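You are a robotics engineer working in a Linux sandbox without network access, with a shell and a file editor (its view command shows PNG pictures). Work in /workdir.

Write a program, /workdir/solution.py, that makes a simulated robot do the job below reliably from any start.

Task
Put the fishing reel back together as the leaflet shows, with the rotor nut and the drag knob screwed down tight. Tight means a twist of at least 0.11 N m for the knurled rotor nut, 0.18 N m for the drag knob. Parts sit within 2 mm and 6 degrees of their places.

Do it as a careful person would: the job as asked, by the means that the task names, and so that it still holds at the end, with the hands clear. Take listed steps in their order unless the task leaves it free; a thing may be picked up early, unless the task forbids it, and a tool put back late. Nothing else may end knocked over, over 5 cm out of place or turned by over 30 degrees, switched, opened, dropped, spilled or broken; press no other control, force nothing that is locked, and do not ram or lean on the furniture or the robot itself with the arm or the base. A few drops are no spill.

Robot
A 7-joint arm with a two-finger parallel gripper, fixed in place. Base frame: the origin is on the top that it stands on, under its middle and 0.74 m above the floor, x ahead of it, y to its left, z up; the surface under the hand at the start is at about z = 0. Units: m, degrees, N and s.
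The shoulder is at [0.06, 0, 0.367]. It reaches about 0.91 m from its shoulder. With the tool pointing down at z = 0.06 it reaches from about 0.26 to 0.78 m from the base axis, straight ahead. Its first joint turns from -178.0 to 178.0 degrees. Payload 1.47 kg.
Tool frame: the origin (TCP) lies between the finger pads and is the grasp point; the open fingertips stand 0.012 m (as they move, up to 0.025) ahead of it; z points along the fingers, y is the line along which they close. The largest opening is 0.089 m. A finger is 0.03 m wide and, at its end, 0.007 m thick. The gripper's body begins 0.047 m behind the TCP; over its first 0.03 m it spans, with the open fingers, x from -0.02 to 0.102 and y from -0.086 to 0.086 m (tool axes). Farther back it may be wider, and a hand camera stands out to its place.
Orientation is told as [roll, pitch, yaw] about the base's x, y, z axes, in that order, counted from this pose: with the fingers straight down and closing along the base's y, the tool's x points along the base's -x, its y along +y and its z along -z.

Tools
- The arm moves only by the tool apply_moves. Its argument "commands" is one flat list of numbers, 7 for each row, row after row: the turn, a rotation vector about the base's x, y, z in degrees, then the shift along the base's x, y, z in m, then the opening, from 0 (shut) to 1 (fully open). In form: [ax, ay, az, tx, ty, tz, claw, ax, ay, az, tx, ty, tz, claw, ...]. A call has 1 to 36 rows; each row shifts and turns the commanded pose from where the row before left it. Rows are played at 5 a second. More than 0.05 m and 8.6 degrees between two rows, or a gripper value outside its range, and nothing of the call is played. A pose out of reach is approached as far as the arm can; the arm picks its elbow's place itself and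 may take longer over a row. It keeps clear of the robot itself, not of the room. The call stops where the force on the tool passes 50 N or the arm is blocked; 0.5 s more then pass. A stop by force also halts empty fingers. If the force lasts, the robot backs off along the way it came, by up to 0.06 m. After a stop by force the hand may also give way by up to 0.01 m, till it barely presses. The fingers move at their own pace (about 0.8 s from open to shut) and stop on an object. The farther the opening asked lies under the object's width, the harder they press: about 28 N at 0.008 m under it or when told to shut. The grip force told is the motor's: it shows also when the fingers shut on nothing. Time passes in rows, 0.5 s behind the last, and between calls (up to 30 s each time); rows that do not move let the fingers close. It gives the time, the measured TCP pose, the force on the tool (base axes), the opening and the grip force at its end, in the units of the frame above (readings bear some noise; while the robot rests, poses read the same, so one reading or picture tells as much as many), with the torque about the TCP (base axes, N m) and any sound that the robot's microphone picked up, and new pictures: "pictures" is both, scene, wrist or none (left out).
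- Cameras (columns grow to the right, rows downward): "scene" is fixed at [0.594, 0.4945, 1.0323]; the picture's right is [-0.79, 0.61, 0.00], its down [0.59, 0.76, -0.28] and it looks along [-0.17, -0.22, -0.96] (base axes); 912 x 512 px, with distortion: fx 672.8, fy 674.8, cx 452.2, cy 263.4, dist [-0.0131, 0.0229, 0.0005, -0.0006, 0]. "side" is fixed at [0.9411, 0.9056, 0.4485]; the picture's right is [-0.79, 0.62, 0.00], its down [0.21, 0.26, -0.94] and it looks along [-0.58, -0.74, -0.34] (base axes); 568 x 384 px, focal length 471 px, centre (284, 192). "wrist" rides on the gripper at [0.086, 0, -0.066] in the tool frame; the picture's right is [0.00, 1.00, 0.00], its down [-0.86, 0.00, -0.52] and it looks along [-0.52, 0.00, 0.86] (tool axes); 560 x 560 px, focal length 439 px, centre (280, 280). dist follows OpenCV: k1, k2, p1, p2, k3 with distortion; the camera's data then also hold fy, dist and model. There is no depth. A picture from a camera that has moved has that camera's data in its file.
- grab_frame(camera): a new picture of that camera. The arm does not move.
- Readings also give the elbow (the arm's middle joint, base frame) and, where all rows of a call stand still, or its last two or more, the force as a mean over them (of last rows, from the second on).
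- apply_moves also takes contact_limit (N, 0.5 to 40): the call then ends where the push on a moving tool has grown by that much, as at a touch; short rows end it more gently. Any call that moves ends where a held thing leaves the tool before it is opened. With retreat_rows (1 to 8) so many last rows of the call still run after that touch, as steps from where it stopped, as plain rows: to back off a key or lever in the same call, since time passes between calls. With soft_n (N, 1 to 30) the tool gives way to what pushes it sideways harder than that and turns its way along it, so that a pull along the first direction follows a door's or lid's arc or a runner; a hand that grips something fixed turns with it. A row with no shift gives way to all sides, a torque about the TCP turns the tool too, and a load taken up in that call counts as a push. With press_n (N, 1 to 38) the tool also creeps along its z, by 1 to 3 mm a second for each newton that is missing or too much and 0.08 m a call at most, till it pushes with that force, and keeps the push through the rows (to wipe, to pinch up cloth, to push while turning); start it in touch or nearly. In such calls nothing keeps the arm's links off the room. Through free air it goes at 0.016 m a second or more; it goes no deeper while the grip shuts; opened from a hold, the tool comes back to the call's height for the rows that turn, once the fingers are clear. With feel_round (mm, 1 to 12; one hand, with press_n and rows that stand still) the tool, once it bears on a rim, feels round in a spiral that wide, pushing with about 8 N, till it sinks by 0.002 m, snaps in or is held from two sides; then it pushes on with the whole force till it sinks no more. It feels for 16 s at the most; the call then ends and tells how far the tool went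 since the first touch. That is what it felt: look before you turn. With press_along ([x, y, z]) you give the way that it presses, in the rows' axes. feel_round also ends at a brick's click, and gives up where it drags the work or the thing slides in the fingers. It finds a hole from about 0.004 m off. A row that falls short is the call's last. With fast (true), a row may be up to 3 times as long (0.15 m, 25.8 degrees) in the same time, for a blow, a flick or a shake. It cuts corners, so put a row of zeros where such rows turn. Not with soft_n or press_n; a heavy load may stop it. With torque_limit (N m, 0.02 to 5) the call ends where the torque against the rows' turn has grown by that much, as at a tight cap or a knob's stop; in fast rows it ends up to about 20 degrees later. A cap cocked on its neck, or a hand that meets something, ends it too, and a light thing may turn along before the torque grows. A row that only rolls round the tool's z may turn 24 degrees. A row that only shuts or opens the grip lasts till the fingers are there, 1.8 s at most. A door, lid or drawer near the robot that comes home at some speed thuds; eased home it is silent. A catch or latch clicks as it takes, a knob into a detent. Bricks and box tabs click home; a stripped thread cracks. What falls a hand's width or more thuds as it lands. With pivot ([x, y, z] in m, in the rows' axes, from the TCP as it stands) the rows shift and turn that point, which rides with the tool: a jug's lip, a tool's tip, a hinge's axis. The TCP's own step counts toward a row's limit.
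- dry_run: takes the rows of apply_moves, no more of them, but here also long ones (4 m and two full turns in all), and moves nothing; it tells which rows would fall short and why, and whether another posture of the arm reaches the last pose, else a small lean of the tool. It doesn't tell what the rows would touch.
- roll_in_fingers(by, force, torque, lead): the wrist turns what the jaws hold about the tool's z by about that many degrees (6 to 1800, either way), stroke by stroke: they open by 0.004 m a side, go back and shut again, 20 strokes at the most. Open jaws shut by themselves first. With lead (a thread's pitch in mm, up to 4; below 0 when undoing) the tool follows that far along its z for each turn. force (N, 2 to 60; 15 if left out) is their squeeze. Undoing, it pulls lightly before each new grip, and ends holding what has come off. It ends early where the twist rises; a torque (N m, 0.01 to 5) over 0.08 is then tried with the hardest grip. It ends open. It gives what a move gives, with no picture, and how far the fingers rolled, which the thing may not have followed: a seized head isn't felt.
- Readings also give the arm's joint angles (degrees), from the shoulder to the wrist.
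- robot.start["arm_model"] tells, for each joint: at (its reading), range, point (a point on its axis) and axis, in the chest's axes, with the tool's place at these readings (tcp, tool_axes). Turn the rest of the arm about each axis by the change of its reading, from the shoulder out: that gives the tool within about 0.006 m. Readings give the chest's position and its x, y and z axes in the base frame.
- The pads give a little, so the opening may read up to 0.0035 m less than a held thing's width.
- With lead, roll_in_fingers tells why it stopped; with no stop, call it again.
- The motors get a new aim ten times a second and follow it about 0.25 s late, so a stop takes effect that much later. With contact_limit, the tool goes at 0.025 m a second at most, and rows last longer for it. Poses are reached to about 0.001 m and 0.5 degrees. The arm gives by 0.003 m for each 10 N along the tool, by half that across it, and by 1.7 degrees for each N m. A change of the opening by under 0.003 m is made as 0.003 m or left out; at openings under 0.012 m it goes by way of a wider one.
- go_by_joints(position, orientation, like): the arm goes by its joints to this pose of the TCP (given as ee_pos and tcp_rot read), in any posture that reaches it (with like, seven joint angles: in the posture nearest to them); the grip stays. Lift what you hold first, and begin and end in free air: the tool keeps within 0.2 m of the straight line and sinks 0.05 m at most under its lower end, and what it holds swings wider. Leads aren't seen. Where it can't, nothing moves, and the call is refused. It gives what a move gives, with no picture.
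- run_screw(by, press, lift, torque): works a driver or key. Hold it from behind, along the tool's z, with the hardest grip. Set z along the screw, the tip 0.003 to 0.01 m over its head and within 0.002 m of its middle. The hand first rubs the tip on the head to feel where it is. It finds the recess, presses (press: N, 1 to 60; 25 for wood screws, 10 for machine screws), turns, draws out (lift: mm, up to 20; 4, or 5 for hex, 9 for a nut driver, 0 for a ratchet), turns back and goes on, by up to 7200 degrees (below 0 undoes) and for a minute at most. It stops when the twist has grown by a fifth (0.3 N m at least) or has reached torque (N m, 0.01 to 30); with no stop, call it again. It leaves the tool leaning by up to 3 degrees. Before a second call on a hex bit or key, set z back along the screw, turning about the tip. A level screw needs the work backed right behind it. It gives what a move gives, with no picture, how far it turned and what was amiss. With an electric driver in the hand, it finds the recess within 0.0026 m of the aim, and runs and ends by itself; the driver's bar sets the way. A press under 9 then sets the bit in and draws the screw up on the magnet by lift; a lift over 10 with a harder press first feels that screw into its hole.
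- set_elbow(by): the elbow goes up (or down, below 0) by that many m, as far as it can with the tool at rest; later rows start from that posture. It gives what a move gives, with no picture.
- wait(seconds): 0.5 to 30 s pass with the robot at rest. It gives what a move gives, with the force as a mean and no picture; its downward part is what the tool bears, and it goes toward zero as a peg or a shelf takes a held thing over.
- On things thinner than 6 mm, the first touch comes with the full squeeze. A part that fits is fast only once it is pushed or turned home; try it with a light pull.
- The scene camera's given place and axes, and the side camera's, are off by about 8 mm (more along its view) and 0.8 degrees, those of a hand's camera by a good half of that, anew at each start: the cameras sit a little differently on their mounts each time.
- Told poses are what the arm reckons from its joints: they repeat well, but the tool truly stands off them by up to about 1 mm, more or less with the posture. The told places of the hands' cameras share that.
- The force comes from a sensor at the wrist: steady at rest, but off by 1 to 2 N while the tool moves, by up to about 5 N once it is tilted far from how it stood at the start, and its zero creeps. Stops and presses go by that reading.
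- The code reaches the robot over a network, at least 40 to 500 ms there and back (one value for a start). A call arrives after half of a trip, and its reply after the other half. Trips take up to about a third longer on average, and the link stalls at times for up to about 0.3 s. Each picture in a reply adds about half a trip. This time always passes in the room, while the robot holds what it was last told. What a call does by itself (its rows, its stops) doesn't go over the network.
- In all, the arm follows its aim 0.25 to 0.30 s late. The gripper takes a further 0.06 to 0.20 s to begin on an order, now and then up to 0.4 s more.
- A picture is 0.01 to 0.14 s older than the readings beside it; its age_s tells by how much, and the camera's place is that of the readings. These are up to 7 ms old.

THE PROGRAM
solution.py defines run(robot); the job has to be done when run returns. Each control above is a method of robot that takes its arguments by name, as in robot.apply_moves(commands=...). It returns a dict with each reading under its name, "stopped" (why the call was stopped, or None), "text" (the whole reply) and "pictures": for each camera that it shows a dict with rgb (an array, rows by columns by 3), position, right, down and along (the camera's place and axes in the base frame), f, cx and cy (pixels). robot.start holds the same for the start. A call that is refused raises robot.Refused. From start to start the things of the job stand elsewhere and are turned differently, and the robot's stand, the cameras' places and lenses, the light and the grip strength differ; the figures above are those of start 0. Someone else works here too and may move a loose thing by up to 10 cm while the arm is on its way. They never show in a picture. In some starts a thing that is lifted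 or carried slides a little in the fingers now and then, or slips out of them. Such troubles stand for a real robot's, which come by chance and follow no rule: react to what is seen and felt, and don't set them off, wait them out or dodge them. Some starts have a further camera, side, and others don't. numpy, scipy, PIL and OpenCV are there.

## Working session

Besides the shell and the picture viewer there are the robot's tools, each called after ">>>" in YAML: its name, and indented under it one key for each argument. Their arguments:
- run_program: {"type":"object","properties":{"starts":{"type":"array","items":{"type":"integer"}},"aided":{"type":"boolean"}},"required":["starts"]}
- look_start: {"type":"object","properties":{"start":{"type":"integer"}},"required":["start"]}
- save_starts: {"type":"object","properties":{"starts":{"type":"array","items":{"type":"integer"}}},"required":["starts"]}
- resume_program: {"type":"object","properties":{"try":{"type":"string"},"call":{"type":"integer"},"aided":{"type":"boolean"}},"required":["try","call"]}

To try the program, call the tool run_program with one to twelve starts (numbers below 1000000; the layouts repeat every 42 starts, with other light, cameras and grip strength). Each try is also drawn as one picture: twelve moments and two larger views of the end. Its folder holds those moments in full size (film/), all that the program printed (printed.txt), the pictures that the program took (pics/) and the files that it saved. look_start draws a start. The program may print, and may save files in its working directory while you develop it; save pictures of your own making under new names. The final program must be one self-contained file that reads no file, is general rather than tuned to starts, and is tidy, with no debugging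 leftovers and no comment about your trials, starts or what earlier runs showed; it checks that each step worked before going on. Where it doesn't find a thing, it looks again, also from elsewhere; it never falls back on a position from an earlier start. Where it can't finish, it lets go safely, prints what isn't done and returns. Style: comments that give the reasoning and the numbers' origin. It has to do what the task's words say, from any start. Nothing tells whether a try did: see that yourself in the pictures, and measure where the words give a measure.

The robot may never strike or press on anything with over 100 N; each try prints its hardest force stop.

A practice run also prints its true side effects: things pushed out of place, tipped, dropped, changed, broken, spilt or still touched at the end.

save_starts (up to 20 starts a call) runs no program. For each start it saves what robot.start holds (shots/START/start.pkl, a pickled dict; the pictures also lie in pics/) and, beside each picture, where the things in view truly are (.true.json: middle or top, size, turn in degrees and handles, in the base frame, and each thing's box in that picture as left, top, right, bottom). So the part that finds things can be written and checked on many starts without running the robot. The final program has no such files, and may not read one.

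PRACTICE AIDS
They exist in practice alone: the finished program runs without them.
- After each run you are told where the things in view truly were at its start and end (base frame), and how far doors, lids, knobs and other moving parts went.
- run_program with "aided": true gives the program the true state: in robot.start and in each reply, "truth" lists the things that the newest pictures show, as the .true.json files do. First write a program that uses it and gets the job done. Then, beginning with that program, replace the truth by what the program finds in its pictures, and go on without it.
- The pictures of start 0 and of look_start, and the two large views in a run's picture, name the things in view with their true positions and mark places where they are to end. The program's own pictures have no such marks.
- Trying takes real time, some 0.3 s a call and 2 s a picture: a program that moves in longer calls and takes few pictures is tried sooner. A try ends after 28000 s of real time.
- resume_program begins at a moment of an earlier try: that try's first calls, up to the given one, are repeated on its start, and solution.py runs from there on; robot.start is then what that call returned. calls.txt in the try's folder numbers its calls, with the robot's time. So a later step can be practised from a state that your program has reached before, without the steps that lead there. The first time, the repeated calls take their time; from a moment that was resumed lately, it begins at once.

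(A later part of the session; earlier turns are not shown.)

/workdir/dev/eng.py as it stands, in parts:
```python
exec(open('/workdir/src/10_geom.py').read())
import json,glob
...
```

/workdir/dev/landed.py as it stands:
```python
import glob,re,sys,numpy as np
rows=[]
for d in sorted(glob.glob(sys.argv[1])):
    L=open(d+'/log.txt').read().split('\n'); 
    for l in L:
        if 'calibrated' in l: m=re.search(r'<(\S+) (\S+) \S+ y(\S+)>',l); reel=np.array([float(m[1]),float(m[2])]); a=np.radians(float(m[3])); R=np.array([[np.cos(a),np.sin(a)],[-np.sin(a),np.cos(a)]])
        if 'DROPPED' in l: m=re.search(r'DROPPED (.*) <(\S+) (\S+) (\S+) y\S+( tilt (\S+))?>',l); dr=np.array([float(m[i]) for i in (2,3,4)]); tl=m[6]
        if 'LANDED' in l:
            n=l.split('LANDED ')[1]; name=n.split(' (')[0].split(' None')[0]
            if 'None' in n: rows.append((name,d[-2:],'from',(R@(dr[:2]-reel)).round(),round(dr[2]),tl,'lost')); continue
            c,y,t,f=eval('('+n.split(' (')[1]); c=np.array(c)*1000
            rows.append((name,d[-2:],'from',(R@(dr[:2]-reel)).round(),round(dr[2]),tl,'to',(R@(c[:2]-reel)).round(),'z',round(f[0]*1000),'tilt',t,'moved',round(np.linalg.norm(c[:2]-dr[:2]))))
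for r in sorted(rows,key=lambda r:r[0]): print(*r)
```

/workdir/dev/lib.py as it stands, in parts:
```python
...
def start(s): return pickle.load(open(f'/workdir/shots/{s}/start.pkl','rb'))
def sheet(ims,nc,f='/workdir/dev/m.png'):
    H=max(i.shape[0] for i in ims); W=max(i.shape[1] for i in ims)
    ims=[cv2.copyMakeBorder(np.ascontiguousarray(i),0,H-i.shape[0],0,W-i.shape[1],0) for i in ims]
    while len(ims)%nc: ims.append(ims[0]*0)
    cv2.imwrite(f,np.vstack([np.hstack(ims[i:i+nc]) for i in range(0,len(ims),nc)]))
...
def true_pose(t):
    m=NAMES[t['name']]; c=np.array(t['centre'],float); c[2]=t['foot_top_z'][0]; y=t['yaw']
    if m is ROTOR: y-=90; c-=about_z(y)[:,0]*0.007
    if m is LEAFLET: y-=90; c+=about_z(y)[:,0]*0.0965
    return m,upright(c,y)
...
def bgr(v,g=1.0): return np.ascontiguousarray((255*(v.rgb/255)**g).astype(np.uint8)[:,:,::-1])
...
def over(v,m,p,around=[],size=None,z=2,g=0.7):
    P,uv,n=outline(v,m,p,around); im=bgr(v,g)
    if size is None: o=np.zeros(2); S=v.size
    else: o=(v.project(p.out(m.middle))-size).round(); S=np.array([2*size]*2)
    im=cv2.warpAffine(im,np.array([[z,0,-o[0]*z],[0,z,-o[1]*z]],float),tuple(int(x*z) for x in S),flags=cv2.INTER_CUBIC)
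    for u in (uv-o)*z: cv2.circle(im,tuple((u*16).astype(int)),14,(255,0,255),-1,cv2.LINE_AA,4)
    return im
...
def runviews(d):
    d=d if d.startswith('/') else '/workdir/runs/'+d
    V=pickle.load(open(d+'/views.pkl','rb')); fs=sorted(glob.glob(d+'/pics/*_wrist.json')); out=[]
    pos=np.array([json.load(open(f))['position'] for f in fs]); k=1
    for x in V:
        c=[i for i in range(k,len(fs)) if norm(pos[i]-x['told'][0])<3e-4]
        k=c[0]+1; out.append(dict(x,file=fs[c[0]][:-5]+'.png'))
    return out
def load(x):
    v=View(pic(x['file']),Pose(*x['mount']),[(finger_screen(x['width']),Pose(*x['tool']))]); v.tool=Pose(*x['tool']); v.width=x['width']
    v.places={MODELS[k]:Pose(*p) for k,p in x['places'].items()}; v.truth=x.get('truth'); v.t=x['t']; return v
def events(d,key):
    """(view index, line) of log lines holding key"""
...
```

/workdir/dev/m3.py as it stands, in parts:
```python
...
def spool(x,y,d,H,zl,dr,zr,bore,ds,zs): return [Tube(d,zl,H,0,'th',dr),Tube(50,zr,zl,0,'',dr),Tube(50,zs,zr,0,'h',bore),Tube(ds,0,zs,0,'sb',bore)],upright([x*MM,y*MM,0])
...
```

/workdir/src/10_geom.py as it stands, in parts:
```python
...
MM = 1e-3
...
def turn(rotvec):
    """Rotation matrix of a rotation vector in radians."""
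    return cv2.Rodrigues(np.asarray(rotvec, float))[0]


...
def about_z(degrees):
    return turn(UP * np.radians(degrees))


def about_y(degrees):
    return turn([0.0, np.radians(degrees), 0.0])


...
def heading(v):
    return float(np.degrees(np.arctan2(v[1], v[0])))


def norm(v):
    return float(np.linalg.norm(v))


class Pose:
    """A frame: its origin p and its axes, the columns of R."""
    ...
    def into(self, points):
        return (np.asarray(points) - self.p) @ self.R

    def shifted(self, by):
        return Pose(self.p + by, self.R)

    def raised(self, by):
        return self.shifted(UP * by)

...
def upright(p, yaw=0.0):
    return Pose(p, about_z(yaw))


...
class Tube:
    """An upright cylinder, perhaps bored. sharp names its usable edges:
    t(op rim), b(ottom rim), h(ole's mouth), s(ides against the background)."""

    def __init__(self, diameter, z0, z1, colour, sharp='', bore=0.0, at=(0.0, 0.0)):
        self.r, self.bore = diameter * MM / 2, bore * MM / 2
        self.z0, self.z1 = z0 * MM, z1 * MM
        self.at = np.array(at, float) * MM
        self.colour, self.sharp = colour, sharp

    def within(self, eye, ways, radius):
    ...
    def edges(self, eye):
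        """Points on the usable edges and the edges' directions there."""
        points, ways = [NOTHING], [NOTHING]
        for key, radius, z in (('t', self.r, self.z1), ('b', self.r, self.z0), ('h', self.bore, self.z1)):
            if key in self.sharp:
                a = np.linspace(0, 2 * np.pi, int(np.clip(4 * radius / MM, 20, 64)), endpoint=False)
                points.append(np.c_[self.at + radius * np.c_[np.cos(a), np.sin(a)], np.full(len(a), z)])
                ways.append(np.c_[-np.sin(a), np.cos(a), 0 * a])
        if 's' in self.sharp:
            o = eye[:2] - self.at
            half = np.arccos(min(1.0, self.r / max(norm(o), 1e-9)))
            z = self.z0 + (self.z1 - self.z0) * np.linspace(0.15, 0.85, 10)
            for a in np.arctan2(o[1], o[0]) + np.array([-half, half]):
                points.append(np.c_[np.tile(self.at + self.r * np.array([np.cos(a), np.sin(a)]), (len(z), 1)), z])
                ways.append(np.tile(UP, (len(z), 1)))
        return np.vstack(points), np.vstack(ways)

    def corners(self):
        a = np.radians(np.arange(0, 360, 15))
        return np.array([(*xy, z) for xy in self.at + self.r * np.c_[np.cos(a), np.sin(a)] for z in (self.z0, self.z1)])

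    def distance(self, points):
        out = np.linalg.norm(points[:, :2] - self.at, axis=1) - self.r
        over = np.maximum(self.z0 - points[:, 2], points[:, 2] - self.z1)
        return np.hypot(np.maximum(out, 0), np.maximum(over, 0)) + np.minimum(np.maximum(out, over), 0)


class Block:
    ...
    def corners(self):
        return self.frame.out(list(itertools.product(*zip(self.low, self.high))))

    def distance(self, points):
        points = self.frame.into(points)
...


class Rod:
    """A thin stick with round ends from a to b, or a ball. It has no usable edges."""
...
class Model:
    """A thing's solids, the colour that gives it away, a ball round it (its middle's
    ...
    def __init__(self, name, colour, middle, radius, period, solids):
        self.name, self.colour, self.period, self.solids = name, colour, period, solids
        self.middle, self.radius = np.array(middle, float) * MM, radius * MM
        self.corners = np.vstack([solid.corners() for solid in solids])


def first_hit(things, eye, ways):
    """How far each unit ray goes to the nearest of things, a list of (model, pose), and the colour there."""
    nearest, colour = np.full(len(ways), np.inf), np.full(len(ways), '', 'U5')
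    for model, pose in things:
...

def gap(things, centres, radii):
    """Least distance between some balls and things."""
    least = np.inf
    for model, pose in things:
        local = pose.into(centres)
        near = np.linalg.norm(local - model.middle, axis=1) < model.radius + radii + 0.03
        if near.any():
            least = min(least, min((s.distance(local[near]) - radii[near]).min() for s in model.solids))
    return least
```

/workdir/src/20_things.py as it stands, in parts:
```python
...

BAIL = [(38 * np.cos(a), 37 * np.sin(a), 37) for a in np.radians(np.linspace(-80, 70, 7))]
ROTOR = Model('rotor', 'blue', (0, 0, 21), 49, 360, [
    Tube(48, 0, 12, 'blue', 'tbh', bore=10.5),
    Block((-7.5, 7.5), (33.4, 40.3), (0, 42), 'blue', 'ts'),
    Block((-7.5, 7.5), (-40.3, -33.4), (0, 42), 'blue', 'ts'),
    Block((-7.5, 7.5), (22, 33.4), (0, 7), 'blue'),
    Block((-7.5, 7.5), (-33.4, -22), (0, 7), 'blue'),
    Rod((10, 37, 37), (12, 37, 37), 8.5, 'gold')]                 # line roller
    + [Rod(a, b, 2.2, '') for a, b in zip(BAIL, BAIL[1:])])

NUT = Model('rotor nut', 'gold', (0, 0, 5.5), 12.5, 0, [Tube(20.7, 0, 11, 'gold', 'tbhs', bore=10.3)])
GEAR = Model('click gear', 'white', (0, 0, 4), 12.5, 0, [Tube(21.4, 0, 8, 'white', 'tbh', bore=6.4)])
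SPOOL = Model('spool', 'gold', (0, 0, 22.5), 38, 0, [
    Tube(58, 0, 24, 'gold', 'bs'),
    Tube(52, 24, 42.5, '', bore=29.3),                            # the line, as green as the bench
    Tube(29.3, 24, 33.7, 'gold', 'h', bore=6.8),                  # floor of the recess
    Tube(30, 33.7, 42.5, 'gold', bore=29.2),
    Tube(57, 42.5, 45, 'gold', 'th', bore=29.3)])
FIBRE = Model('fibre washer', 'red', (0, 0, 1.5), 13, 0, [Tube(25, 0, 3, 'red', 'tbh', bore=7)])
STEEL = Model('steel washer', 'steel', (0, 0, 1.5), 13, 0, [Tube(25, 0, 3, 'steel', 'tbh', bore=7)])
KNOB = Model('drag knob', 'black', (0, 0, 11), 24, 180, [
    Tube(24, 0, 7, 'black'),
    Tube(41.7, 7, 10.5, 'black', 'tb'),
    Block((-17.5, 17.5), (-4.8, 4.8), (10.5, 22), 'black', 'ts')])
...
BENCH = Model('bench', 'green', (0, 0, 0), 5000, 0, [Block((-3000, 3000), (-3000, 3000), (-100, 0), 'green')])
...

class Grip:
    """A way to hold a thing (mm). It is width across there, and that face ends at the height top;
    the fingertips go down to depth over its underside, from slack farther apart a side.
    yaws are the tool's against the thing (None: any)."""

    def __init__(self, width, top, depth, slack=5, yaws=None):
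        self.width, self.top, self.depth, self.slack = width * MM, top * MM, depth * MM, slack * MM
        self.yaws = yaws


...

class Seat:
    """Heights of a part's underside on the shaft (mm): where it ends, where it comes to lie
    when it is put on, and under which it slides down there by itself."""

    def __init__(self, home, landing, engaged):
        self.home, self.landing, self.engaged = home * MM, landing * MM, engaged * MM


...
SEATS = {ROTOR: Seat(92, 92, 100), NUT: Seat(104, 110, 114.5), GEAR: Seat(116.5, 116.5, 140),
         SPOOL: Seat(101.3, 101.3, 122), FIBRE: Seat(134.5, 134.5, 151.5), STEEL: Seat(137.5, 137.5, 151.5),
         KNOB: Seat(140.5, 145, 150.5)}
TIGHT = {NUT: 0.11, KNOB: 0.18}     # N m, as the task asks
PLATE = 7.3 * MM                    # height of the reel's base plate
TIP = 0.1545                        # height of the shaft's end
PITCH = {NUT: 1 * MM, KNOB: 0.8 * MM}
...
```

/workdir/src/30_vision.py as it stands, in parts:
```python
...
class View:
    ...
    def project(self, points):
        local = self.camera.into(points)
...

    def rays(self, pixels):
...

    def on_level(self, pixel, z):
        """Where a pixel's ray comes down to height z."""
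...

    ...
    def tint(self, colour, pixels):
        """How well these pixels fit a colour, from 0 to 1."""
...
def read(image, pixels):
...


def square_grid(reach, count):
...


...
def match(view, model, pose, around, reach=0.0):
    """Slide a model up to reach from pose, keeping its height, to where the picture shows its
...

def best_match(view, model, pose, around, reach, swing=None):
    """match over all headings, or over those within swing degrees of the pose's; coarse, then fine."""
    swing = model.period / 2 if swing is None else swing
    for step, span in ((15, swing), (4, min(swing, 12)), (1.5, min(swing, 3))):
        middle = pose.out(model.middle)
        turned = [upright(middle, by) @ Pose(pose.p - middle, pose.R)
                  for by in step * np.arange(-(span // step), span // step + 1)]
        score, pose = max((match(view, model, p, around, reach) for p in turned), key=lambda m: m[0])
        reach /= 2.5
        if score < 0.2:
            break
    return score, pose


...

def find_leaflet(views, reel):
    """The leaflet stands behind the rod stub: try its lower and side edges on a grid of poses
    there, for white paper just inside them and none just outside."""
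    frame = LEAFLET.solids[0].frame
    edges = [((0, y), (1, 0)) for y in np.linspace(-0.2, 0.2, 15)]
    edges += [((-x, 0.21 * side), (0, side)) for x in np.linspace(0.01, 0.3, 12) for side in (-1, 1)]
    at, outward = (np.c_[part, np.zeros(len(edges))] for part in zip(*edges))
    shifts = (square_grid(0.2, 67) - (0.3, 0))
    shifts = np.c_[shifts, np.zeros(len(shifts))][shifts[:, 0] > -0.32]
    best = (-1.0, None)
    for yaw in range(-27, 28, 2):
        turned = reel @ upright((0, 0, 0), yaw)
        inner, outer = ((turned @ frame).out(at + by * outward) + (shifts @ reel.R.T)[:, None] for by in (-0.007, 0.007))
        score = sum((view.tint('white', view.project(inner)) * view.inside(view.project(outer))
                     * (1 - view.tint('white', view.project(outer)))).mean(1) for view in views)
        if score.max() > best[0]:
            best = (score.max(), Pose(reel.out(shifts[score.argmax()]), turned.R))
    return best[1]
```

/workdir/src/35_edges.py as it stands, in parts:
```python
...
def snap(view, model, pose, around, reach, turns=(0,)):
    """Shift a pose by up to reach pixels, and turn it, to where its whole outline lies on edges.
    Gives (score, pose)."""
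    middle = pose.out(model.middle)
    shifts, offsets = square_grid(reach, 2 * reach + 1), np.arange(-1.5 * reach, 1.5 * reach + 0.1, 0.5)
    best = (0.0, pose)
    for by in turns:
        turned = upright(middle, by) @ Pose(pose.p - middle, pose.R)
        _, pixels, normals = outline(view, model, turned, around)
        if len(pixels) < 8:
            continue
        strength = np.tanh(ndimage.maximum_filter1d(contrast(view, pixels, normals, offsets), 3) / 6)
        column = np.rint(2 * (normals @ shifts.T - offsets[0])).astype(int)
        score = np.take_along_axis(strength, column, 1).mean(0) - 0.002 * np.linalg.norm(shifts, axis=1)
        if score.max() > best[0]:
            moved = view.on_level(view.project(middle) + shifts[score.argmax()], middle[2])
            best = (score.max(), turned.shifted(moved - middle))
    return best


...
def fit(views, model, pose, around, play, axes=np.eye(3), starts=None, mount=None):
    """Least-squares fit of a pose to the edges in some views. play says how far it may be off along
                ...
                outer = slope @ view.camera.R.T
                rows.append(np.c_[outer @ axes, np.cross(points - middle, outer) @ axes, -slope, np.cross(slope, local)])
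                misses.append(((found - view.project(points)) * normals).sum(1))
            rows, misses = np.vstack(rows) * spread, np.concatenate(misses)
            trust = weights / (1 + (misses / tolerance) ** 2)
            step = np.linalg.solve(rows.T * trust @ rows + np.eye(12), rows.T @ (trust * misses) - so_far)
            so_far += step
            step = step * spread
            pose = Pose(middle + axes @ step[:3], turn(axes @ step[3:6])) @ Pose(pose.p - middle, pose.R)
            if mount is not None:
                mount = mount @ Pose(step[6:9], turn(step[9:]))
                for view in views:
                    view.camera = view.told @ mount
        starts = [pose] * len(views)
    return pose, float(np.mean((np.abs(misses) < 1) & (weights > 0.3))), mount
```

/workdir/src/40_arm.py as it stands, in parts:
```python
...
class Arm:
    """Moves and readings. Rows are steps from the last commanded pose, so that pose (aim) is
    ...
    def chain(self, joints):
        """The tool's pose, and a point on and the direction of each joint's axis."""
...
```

```bash
cd /workdir && cat > dev/dropdata.py <<'EOF'
exec(open('/workdir/dev/lib.py').read())
KEY={ROTOR:'reel rotor',GEAR:'click gear',SPOOL:'reel spool',FIBRE:'fiber drag washer',STEEL:'steel drag washer',NUT:'knurled rotor nut',KNOB:'drag knob'}
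class Any(dict):
    def __missing__(s,k): return Model(k,'',(0,0,0),1,0,[Tube(1,0,1,'')])
MODELS=Any(MODELS)
def cases(pattern='/workdir/runs/021_*'):
    out=[]
    for d in sorted(glob.glob(pattern)):
        d=os.path.basename(d); V=runviews(d); by={}
        for i,l in events(d,' VIEW '):
            part=[m for m in sorted(SEATS,key=lambda m:-len(m.name)) if 'VIEW '+m.name in l][0]
            by.setdefault(part,[]).append(V[i])
        for part,xs in by.items():
            t=[t for x in xs for t in x['truth'] if t['name']==KEY[part]]
            if t: out.append((d,part,xs,t[-1]))
    return out
EOF
python3 - <<'EOF'
exec(open('/workdir/dev/dropdata.py').read())
C=cases(); print(len(C)); out=[]
for d,part,xs,t in C:
    if 0<t['tilt']<180 or t['foot_top_z'][0]>0.003 or (t['tilt']==180 and part is SPOOL):
        v=load(xs[0]); c=v.project(np.array(t['centre'])); s=110; z=1.2
        im=cv2.warpAffine(bgr(v,.8),np.array([[z,0,-(c[0]-s)*z],[0,z,-(c[1]-s)*z]],float),(264,264),flags=cv2.INTER_CUBIC)
        cv2.putText(im,f"{d[-2:]} {part.name} {t['tilt']}",(2,14),0,.5,(255,0,255),1); out.append(im)
sheet(out,6)
EOF
```

```text
42
```

View /workdir/dev/m.png

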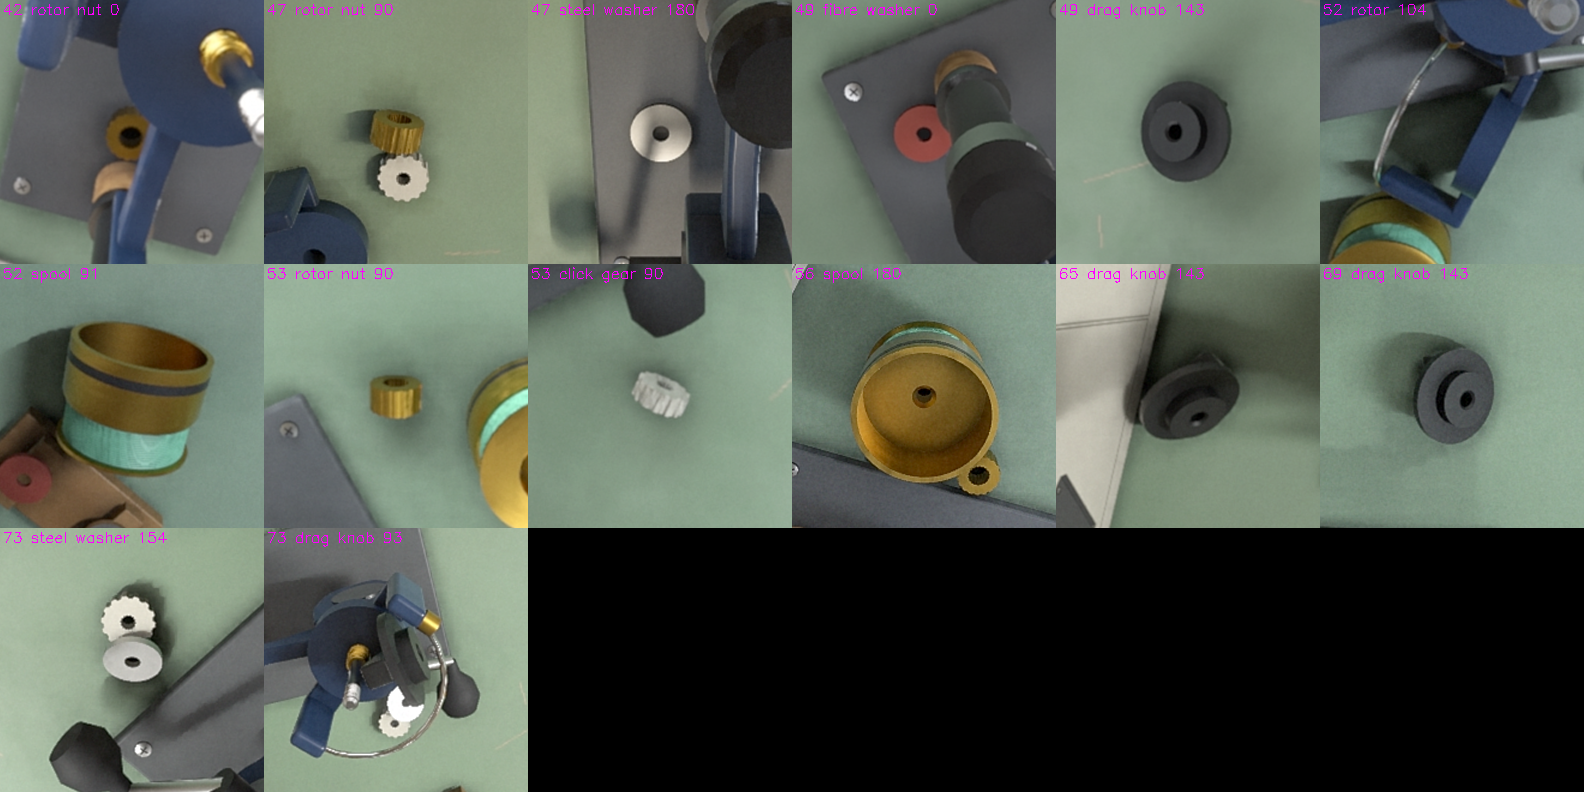

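```bash
cd /workdir
cp -r src /tmp/src_v1; python3 - <<'EOF'
exec(open('/workdir/dev/lib.py').read())
class Rb: pass
rb=Rb(); rb.start=start(0); a=Arm(rb)
t,p,ax=a.chain(np.array([0,0,0,37,0,0,0.])); print(p,ax,t.p,t.R[:,2]); print(t.into(p[5]),norm(p[5]-p[1]))
from scipy.spatial import ConvexHull
for m in SEATS:
    for com in ([m.middle]+([np.array([1,0,11])*MM] if m is ROTOR else [])):
        h=ConvexHull(m.corners-com); n,d=h.equations[:,:3],-h.equations[:,3]
        ok=((n*d[:,None])@n.T<=d+0.3*MM).all(1); out=[]
        for x in n[ok]:
            if all((x@y if m.period else np.cos(np.arccos(x[2])-np.arccos(y[2])))<0.97 for y in out): out.append(x)
        print(m.name,[(round(np.degrees(np.arccos(-x[2]))),round(heading(x))) for x in out])
EOF
```

```text
[[ 0.06    0.      0.367 ]
 [ 0.06    0.      0.367 ]
 [ 0.06   -0.      0.66  ]
 [ 0.1125 -0.      0.66  ]
 [ 0.2566 -0.0001  0.9801]
 [ 0.2566 -0.0001  0.9801]
 [ 0.2543 -0.0001  1.1035]] [[ 0.      0.      1.    ]
 [ 0.0001  1.      0.    ]
 [-0.0001 -0.      1.    ]
 [ 0.0001  1.      0.0001]
 [ 0.6018 -0.0001  0.7986]
 [ 0.      1.      0.0001]
 [ 0.6018 -0.0001  0.7987]] [ 0.3445 -0.      1.2231] [ 0.6018 -0.0001  0.7987]
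[-0.0761  0.0001 -0.2469] 0.6439048310328688
rotor [(68, -8), (68, -25), (90, 93), (69, 8), (119, 180), (68, 25), (90, -90), (0, 0), (180, 0)]
rotor [(68, -8), (68, -25), (90, 93), (69, 8), (119, 180), (68, 25), (93, -158), (93, 158), (125, -45), (125, 45), (90, 172), (90, -172), (90, -90), (0, 0), (180, 0)]
rotor nut [(90, -53), (0, 0), (180, 180)]
click gear [(90, 38), (0, 0), (180, 180)]
spool [(90, -8), (0, 0), (180, 180)]
fibre washer [(90, 7), (0, 0), (180, 180)]
steel washer [(90, 7), (0, 0), (180, 180)]
drag knob [(103, -158), (144, -90), (103, -23), (103, -8), (103, 157), (103, -172), (103, 172), (103, 22), (144, 90), (103, 8), (90, -128), (180, 0), (90, -38), (90, -142), (90, 52), (90, 37), (90, 143), (90, 127), (90, -52), (0, 0)]
```

```bash
cd /workdir && python3 - <<'EOF'
def sub(p, *pairs):
    s=open(p).read()
    for a,b in pairs:
        assert a in s, (p,a)
        s=s.replace(a,b)
    open(p,'w').write(s)
def between(p,a,b,new):
    s=open(p).read(); i=s.index(a); j=s.index(b,i) if b else len(s); open(p,'w').write(s[:i]+new+s[j:])

g='src/10_geom.py'
sub(g,('''    def raised(self, by):
''','''    def turned(self, R, about):
        """This frame turned by R about one of its own points."""
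        pivot = self.out(about)
        return Pose(pivot + R @ (self.p - pivot), R @ self.R)

    def raised(self, by):
'''),
('''    t(op rim), b(ottom rim), h(ole's mouth), s(ides against the background)."""''',
 '''    t(op rim), b(ottom rim), h(ole's mouth), u(nderside's mouth), s(ides against the background)."""'''),
('''        for key, radius, z in (('t', self.r, self.z1), ('b', self.r, self.z0), ('h', self.bore, self.z1)):''',
 '''        for key, radius, z in zip('tbhu', (self.r, self.r, self.bore, self.bore), (self.z1, self.z0) * 2):'''),
('''        self.corners = np.vstack([solid.corners() for solid in solids])
''','''        self.corners = np.vstack([solid.corners() for solid in solids])

    def period_at(self, pose):
        """The turn about the vertical after which it looks the same, lying like this."""
        return self.period if abs(pose.R[2, 2]) > 0.999 else 360
'''))
between(g,'def gap(things',None,'''def gaps(things, centres, radii=0.0):
    """How far each of some balls is from things, up to 0.03 m; centres may have any shape."""
    least = np.full(np.shape(centres)[:-1], 0.03) + radii
    for model, pose in things:
        local = pose.into(centres)
        near = np.linalg.norm(local - model.middle, axis=-1) < model.radius + least
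        if near.any():
            least[near] = np.minimum(least[near], np.min([s.distance(local[near]) for s in model.solids], axis=0))
    return least - radii


def gap(things, centres, radii=0.0):
    return gaps(things, centres, radii).min()
''')

t='src/20_things.py'
sub(t,("BAIL = [(38 * np.cos(a), 37 * np.sin(a), 37)","BAIL = [(38 * np.cos(a), 37 * np.sin(a), 37.5)"),
("Rod(a, b, 2.2, '')","Rod(a, b, 3, '')"),
("Tube(48, 0, 12, 'blue', 'tbh', bore=10.5)","Tube(48, 0, 12, 'blue', 'tbhu', bore=10.5)"),
("(0, 42), 'blue', 'ts')","(0, 42), 'blue', 'ts')"),
("'gold', 'tbhs', bore=10.3)","'gold', 'tbhus', bore=10.3)"),
("'white', 'tbh', bore=6.4)","'white', 'tbhu', bore=6.4)"),
('''    Tube(58, 0, 24, 'gold', 'bs'),
''','''    Tube(58, 0, 24, 'gold', 'bus', bore=53),                      # the hollow skirt
    Tube(53, 23, 24, 'gold', 'u', bore=6.8),
'''),
("Tube(24, 0, 7, 'black'),","Tube(24, 0, 7, 'black', 'bu', bore=6),"))
between(t,'class Grip:','class Seat:','''# Besides upright, a fallen part can lie on these faces of its hull: (tilt, heading of the
# side that is down). A washer may lean on something. TWO_SIDED parts go on either way up.
LYING = {ROTOR: [(180, 0), (119, 180), (68, 0), (92, 160), (92, -160), (125, 45), (125, -45), (90, 90), (90, -90)],
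         NUT: [(90, 0)], GEAR: [(90, 0)], SPOOL: [(90, 0), (180, 0)], FIBRE: [(22, 0)], STEEL: [(22, 0)],
         KNOB: [(144, 90), (180, 0), (100, 0)]}
TWO_SIDED = (NUT, GEAR, FIBRE, STEEL)
# The flat tops that it can lie on: bench, plate, washer rest, its ribs, mounted rotor, mounted spool.
LEVELS = np.array([0, 7.3, 10, 18, 104, 146.3]) * MM


class Grip:
    """A way to hold a part (mm). It is width across at the height level; the fingertips go past
    there by one of bites, best first, from slack farther apart a side. The fingers close along
    the part's y, turned by one of yaws (None: any)."""

    def __init__(self, width, level, bites, slack=5, yaws=None):
        self.width, self.level, self.slack, self.yaws = width * MM, level * MM, slack * MM, yaws
        self.bites = np.array(bites) * MM


# The best grip comes first. The fingertips are chamfered by about 1.5 mm, so even
# the least bite leaves 3.5 mm of the part's side between the pads.
GRIPS = {
    ROTOR: [Grip(81.5, 32, (10, 5), 3.7, (0, 180)),                     # over both arms
            Grip(81.5, 14, (10, 5), 3.7, (0, 180)),
            Grip(48, 6, (6, 3), 5, (70, 90, 110, 250, 270, 290))],      # by the disc
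    NUT: [Grip(20.5, 6.5, (4.5, 2, 0))],
    GEAR: [Grip(21, 4.75, (3.1, 1.7, 0.3))],
    SPOOL: [Grip(58, 32, (13,)), Grip(58, 16, (12, 6))],
    FIBRE: [Grip(25, 1.5, (4.5, 3.2, 2))],
    STEEL: [Grip(25, 1.5, (4.5, 3.2, 2))],
    KNOB: [Grip(41.3, 8.75, (6.7, 4.5, 2.3)),                           # by the rim
           Grip(10, 17.5, (5, 2), 8, (0, 180)),                         # by the bar
           Grip(24, 3.5, (3, 1))]}                                      # by the boss
TWIST_GRIPS = {NUT: GRIPS[NUT][0], KNOB: GRIPS[KNOB][1]}


''')
sub(t,("FIBRE: Seat(134.5, 134.5, 151.5), STEEL: Seat(137.5, 137.5, 151.5)","FIBRE: Seat(134.5, 134.5, 152.5), STEEL: Seat(137.5, 137.5, 152.5)"),
("PLATE = 7.3 * MM                    # height of the reel's base plate\n",""))

v='src/30_vision.py'
between(v,'def best_match','def find_leaflet','''def best_match(view, model, pose, around, reach, swing=180):
    """match over the headings within swing degrees of the pose's; coarse, then fine."""
    swing = min(swing, model.period_at(pose) / 2)
    for step, span in ((15, swing), (4, min(swing, 12)), (1.5, min(swing, 3))):
        turned = [pose.turned(about_z(by), model.middle) for by in step * np.arange(-(span // step), span // step + 1)]
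        score, pose = max((match(view, model, p, around, reach) for p in turned), key=lambda m: m[0])
        reach /= 2.5
        if score < 0.2:
            break
    return score, pose


def patches(view, model, centre, reach, around, most):
    """The middles (pixels) of patches of a thing's own colour and about its size, best first, from a
    map of centre's level within reach of it. The things around must not explain a patch, but
    should explain most of what lies round it, which rules out the floor and the leaflet's drawings."""
    size = min(model.radius, 0.04)
    count = 2 * int(reach / (size / 4)) + 1
    pixels = view.project(centre + np.c_[square_grid(reach, count), np.zeros(count ** 2)])
    inside, expected = view.inside(pixels), np.full(count ** 2, '', 'U5')
    expected[inside] = first_hit(around + view.screens + [(BENCH, Pose())], view.camera.p, view.rays(pixels[inside]))[1]
    grid, expected = pixels.reshape(count, count, 2), expected.reshape(count, count)
    explained = np.full((count, count), 0.3, np.float32)
    for name in set(expected.ravel()) - {''}:
        explained = np.where(expected == name, view.tint(name, grid), explained)
    own = view.tint(model.colour, grid) * (1 - explained)
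    patch = cv2.GaussianBlur(own, (0, 0), 2) - cv2.GaussianBlur(own, (0, 0), 6)
    explained, away = cv2.GaussianBlur(explained, (0, 0), 1.5), 7 * model.radius / size
    sides = [ndimage.shift(explained, away * about_z(by)[0, :2], order=0, cval=0.3) for by in range(0, 360, 45)]
    patch *= np.minimum(1, 2 * np.sort(sides, axis=0)[2:4].mean(0) + 0.05)
    peaks = np.flatnonzero((patch == ndimage.maximum_filter(patch, 7)) & (patch > 0.015))
    return pixels[peaks[np.argsort(-patch.ravel()[peaks])[:most]]]


def search(view, model, centre, reach, around, most=5, fallen=False):
    """Likely poses of a thing within reach of centre: (score, pose), best first. It stands
    upright on the bench, unless it has fallen: then it may lie any way up on any flat top."""
    turns = [np.eye(3)] + [about_y(tilt) @ about_z(-side) for tilt, side in (LYING[model] if fallen else ())]
    found = []
    for pixel in patches(view, model, centre, reach, around, most):
        for R, level in itertools.product(turns, LEVELS if fallen else (0.0,)):
            middle = view.on_level(pixel, level - ((model.corners - model.middle) @ R[2]).min())
            if 0 < gap(around + [(BENCH, Pose())], np.array([[*middle[:2], level + 0.5 * MM]])) < 4 * MM:
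                found.append(best_match(view, model, Pose(middle - R @ model.middle, R), around, 0.5 * model.radius))
    return sorted(found, key=lambda m: -m[0])


''')
e='src/35_edges.py'
sub(e,("        turned = upright(middle, by) @ Pose(pose.p - middle, pose.R)\n","        turned = pose.turned(about_z(by), model.middle)\n"),
("            pose = Pose(middle + axes @ step[:3], turn(axes @ step[3:6])) @ Pose(pose.p - middle, pose.R)\n","            pose = pose.turned(turn(axes @ step[3:6]), model.middle).shifted(axes @ step[:3])\n"))
open(e,'a').write('''

def merit(views, model, pose, around, share):
    """How sure a fit is: the mean of the colours' score and the share of edges met. A thing
    that is there gives 0.7 to 1, a shadow or another thing 0.55 at most."""
    return (np.mean([match(view, model, pose, around)[0] for view in views]) + share) / 2


def measure(view, model, pose, around, reach):
    """Shift and turn a thing, on its level, to where one picture shows it: (merit, pose).
    Glare can fool the colours, so the edges are also tried from the given pose."""
    period, found = model.period_at(pose), []
    turns = np.arange(-90, 90, 4) if period == 180 else np.arange(-6, 7, 2) if period else (0,)
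    for start in (pose, best_match(view, model, pose, around, reach, swing=12)[1]):
        start = snap(view, model, start, around, 6, turns)[1]
        fitted, share, _ = fit([view], model, start, around, (4, 4, 0, 0, 0, 4 * bool(period)))
        found.append((merit([view], model, fitted, around, share), fitted))
    return max(found, key=lambda m: m[0])


def locate(views, model, guess, around):
    """The pose of a fallen thing from pictures taken from different sides: (merit, pose).
    It lies as the guess has it, or else leans on something, at any height."""
    starts = [measure(view, model, guess, around, 0.015)[1] for view in views]
    pose, share, _ = fit(views, model, starts[-1], around, (5, 5, 0.3, 0, 0, 6 * bool(model.period_at(guess))), starts=starts)
    found = [(merit(views, model, pose, around, share), pose)]
    snaps = [snap(view, model, Pose(start.p, pose.R), around, 4) for view, start in zip(views, starts)]
    for step, axis in itertools.product((14, 7), np.eye(3)):
        tipped = [[snap(view, model, start.turned(turn(axis * np.radians(by)), model.middle), around, 4)
                   for view, (_, start) in zip(views, snaps)] for by in (-step, step)]
        snaps = max([snaps] + tipped, key=lambda pair: sum(score for score, _ in pair))
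    pose, share, _ = fit(views, model, snaps[-1][1], around, (8,) * 6, starts=[start for _, start in snaps])
    found.append((merit(views, model, pose, around, share) - 0.04, pose))
    return max(found, key=lambda m: m[0])
''')
EOF
cat > dev/t8.py <<'EOF'
exec(open('/workdir/dev/dropdata.py').read())
C=cases(); sel=sys.argv[1:]; out=[]
for n,(d,part,xs,t) in enumerate(C):
    if sel and not (str(n) in sel or (sel[0] in ('even','odd') and n%2==(sel[0]=='odd'))): continue
    views=[load(x) for x in xs]; around=[(m,p) for m,p in views[-1].places.items() if m is not part and not m.name.startswith('ball')]
    c=np.array(t['centre']); t0=time.time(); G=[]
    for v in views: G+=search(v,part,c+(0.008,-0.006,0),0.05,around,most=2,fallen=True)[:4]
    if not G: print(n,d[-2:],part.name,'NOTHING'); continue
    F=sorted([locate(views,part,g,around) for s,g in G],key=lambda m:-m[0]); m,p=F[0]
    mid=(p.out(part.corners).min(0)+p.out(part.corners).max(0))/2 if part is ROTOR else p.out(part.middle)
    rival=[f for f,q in F if abs(q.tilt-p.tilt)>25][:1]
    print(n,d[-2:],part.name.ljust(12),len(views),'true tilt',t['tilt'],'got %.0f merit %.2f'%(p.tilt,m),'err',((mid-c)*1000).round(1),'rival',np.round(rival,2),'best colour %.2f'%max(s for s,g in G),'%.1fs'%(time.time()-t0),flush=True)
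    if sel and sel[0].isdigit(): out+=[over(v,part,p,around,size=110,z=1.5) for v in views]
if out: sheet(out,4)
EOF
(python3 dev/t8.py even > /tmp/a.txt 2>&1 & python3 dev/t8.py odd > /tmp/b.txt 2>&1; wait); sort -n /tmp/a.txt /tmp/b.txt
```

```text
0 42 rotor nut    1 true tilt 0 got 0 merit 0.84 err [-0.2 -0.8 -1.2] rival [0.55] best colour 0.76 1.6s
1 42 click gear   2 true tilt 0 got 0 merit 0.87 err [-0.5  0.1 -0. ] rival [0.55] best colour 1.01 1.1s
2 47 rotor        2 true tilt 0 got 0 merit 0.85 err [ 0.5  1.2 -0.2] rival [0.56] best colour 0.97 9.2s
3 47 rotor nut    2 true tilt 90 got 90 merit 0.84 err [0.2 0.5 0. ] rival [0.58] best colour 0.81 1.6s
4 47 click gear   2 true tilt 0 got 0 merit 0.83 err [0.6 0.4 0.1] rival [0.6] best colour 0.84 2.0s
5 47 spool        2 true tilt 0 got 0 merit 0.85 err [ 0.2 -0.1 -1.1] rival [0.64] best colour 0.86 2.6s
6 47 fibre washer 2 true tilt 0 got 0 merit 0.95 err [ 0.4 -0.  -0.6] rival [] best colour 0.95 1.4s
7 47 steel washer 2 true tilt 180 got 0 merit 0.87 err [ 0.1  0.3 -0.7] rival [] best colour 0.88 3.6s
8 47 drag knob    2 true tilt 0 got 0 merit 0.80 err [ 0.1  0.5 -0.2] rival [0.63] best colour 0.94 4.5s
9 49 fibre washer 2 true tilt 0 got 0 merit 0.90 err [ 0.8 -0.1 -1. ] rival [] best colour 0.93 3.0s
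10 49 steel washer 2 true tilt 0 got 0 merit 0.92 err [ 1.1  0.6 -0.5] rival [] best colour 0.98 1.5s
11 49 drag knob    2 true tilt 143 got 144 merit 0.77 err [ 0.6 -0.  -0.4] rival [0.53] best colour 0.88 5.6s
12 52 rotor        2 true tilt 104 got 105 merit 0.47 err [4.1 9.6 3.9] rival [0.43] best colour 0.60 10.5s
13 52 rotor nut    2 true tilt 0 got 0 merit 0.86 err [-0.2 -0.2 -0.5] rival [0.54] best colour 0.83 1.6s
14 52 click gear   2 true tilt 0 got 0 merit 0.82 err [ 0.2  0.8 -0.1] rival [0.56] best colour 0.93 1.4s
15 52 spool        2 true tilt 91 got 91 merit 0.75 err [-0.   0.5 -0.4] rival [0.42] best colour 0.78 2.6s
16 52 fibre washer 2 true tilt 0 got 0 merit 0.89 err [-0.2  0.1 -0.6] rival [] best colour 0.86 1.4s
17 53 rotor nut    2 true tilt 90 got 90 merit 0.89 err [-0.   0.3 -0.4] rival [0.66] best colour 0.92 3.9s
18 53 click gear   2 true tilt 90 got 90 merit 0.92 err [1.2 0.2 0.7] rival [0.55] best colour 1.01 3.2s
19 55 spool        2 true tilt 0 got 0 merit 0.84 err [-0.1 -1.3 -1.1] rival [0.62] best colour 0.78 2.1s
20 55 fibre washer 2 true tilt 180 got 0 merit 0.59 err [-0.1 -1.1 -0.6] rival [] best colour 0.98 0.8s
21 56 rotor        2 true tilt 0 got 0 merit 0.90 err [ 3.4  2.9 -0.2] rival [0.71] best colour 0.98 8.5s
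22 56 rotor nut    2 true tilt 0 got 0 merit 0.93 err [-0.8  0.2 -0.9] rival [0.66] best colour 0.89 1.5s
23 56 click gear   2 true tilt 0 got 0 merit 0.91 err [-1.1 -0.2 -0. ] rival [0.7] best colour 0.99 2.4s
24 56 spool        2 true tilt 180 got 180 merit 0.84 err [-0.5 -0.  -0.9] rival [0.63] best colour 0.79 2.6s
25 65 fibre washer 2 true tilt 0 got 0 merit 0.96 err [-0.4  0.5 -0.7] rival [] best colour 0.98 1.5s
26 65 steel washer 2 true tilt 0 got 0 merit 0.93 err [-0.7 -0.  -0.2] rival [] best colour 0.98 3.1s
27 65 drag knob    2 true tilt 143 got 144 merit 0.76 err [-1.  -0.4 -0.1] rival [0.56] best colour 0.79 7.5s
28 67 click gear   2 true tilt 0 got 0 merit 0.86 err [-0.7 -0.2 -0. ] rival [0.63] best colour 0.94 2.2s
29 67 spool        2 true tilt 0 got 0 merit 0.85 err [-0.4 -0.6 -1.4] rival [0.67] best colour 0.84 2.5s
30 67 fibre washer 2 true tilt 180 got 0 merit 0.96 err [-0.4 -0.1 -0.7] rival [] best colour 0.99 1.4s
31 67 steel washer 2 true tilt 180 got 0 merit 0.94 err [-0.3  0.2 -0.4] rival [] best colour 0.97 2.0s
32 69 fibre washer 2 true tilt 0 got 0 merit 0.99 err [-0.8 -0.4 -0.7] rival [] best colour 0.98 1.4s
33 69 steel washer 2 true tilt 180 got 0 merit 0.77 err [-0.6 -0.6 -0.4] rival [0.23] best colour 0.91 4.3s
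34 69 drag knob    2 true tilt 143 got 144 merit 0.78 err [-0.5  0.2 -0.1] rival [0.59] best colour 0.80 6.2s
35 72 fibre washer 2 true tilt 0 got 0 merit 0.98 err [ 0.5 -0.1 -0.4] rival [] best colour 0.98 1.5s
36 73 rotor nut    2 true tilt 180 got 0 merit 0.89 err [ 0.5  0.5 -0.6] rival [0.63] best colour 0.87 2.8s
37 73 click gear   2 true tilt 0 got 0 merit 0.91 err [ 0.1 -0.5  0.1] rival [0.63] best colour 0.93 2.9s
38 73 spool        2 true tilt 0 got 0 merit 0.86 err [-0.3 -0.3 -0.9] rival [0.63] best colour 0.88 2.0s
39 73 fibre washer 2 true tilt 180 got 0 merit 0.98 err [-0.3  0.2 -0.6] rival [] best colour 0.99 1.1s
40 73 steel washer 2 true tilt 154 got 26 merit 0.83 err [-0.6 -0.1  0. ] rival [0.66] best colour 0.85 2.9s
41 73 drag knob    2 true tilt 93 got 92 merit 0.63 err [-0.3 -0.1  0.8] rival [0.51] best colour 0.63 10.8s
```

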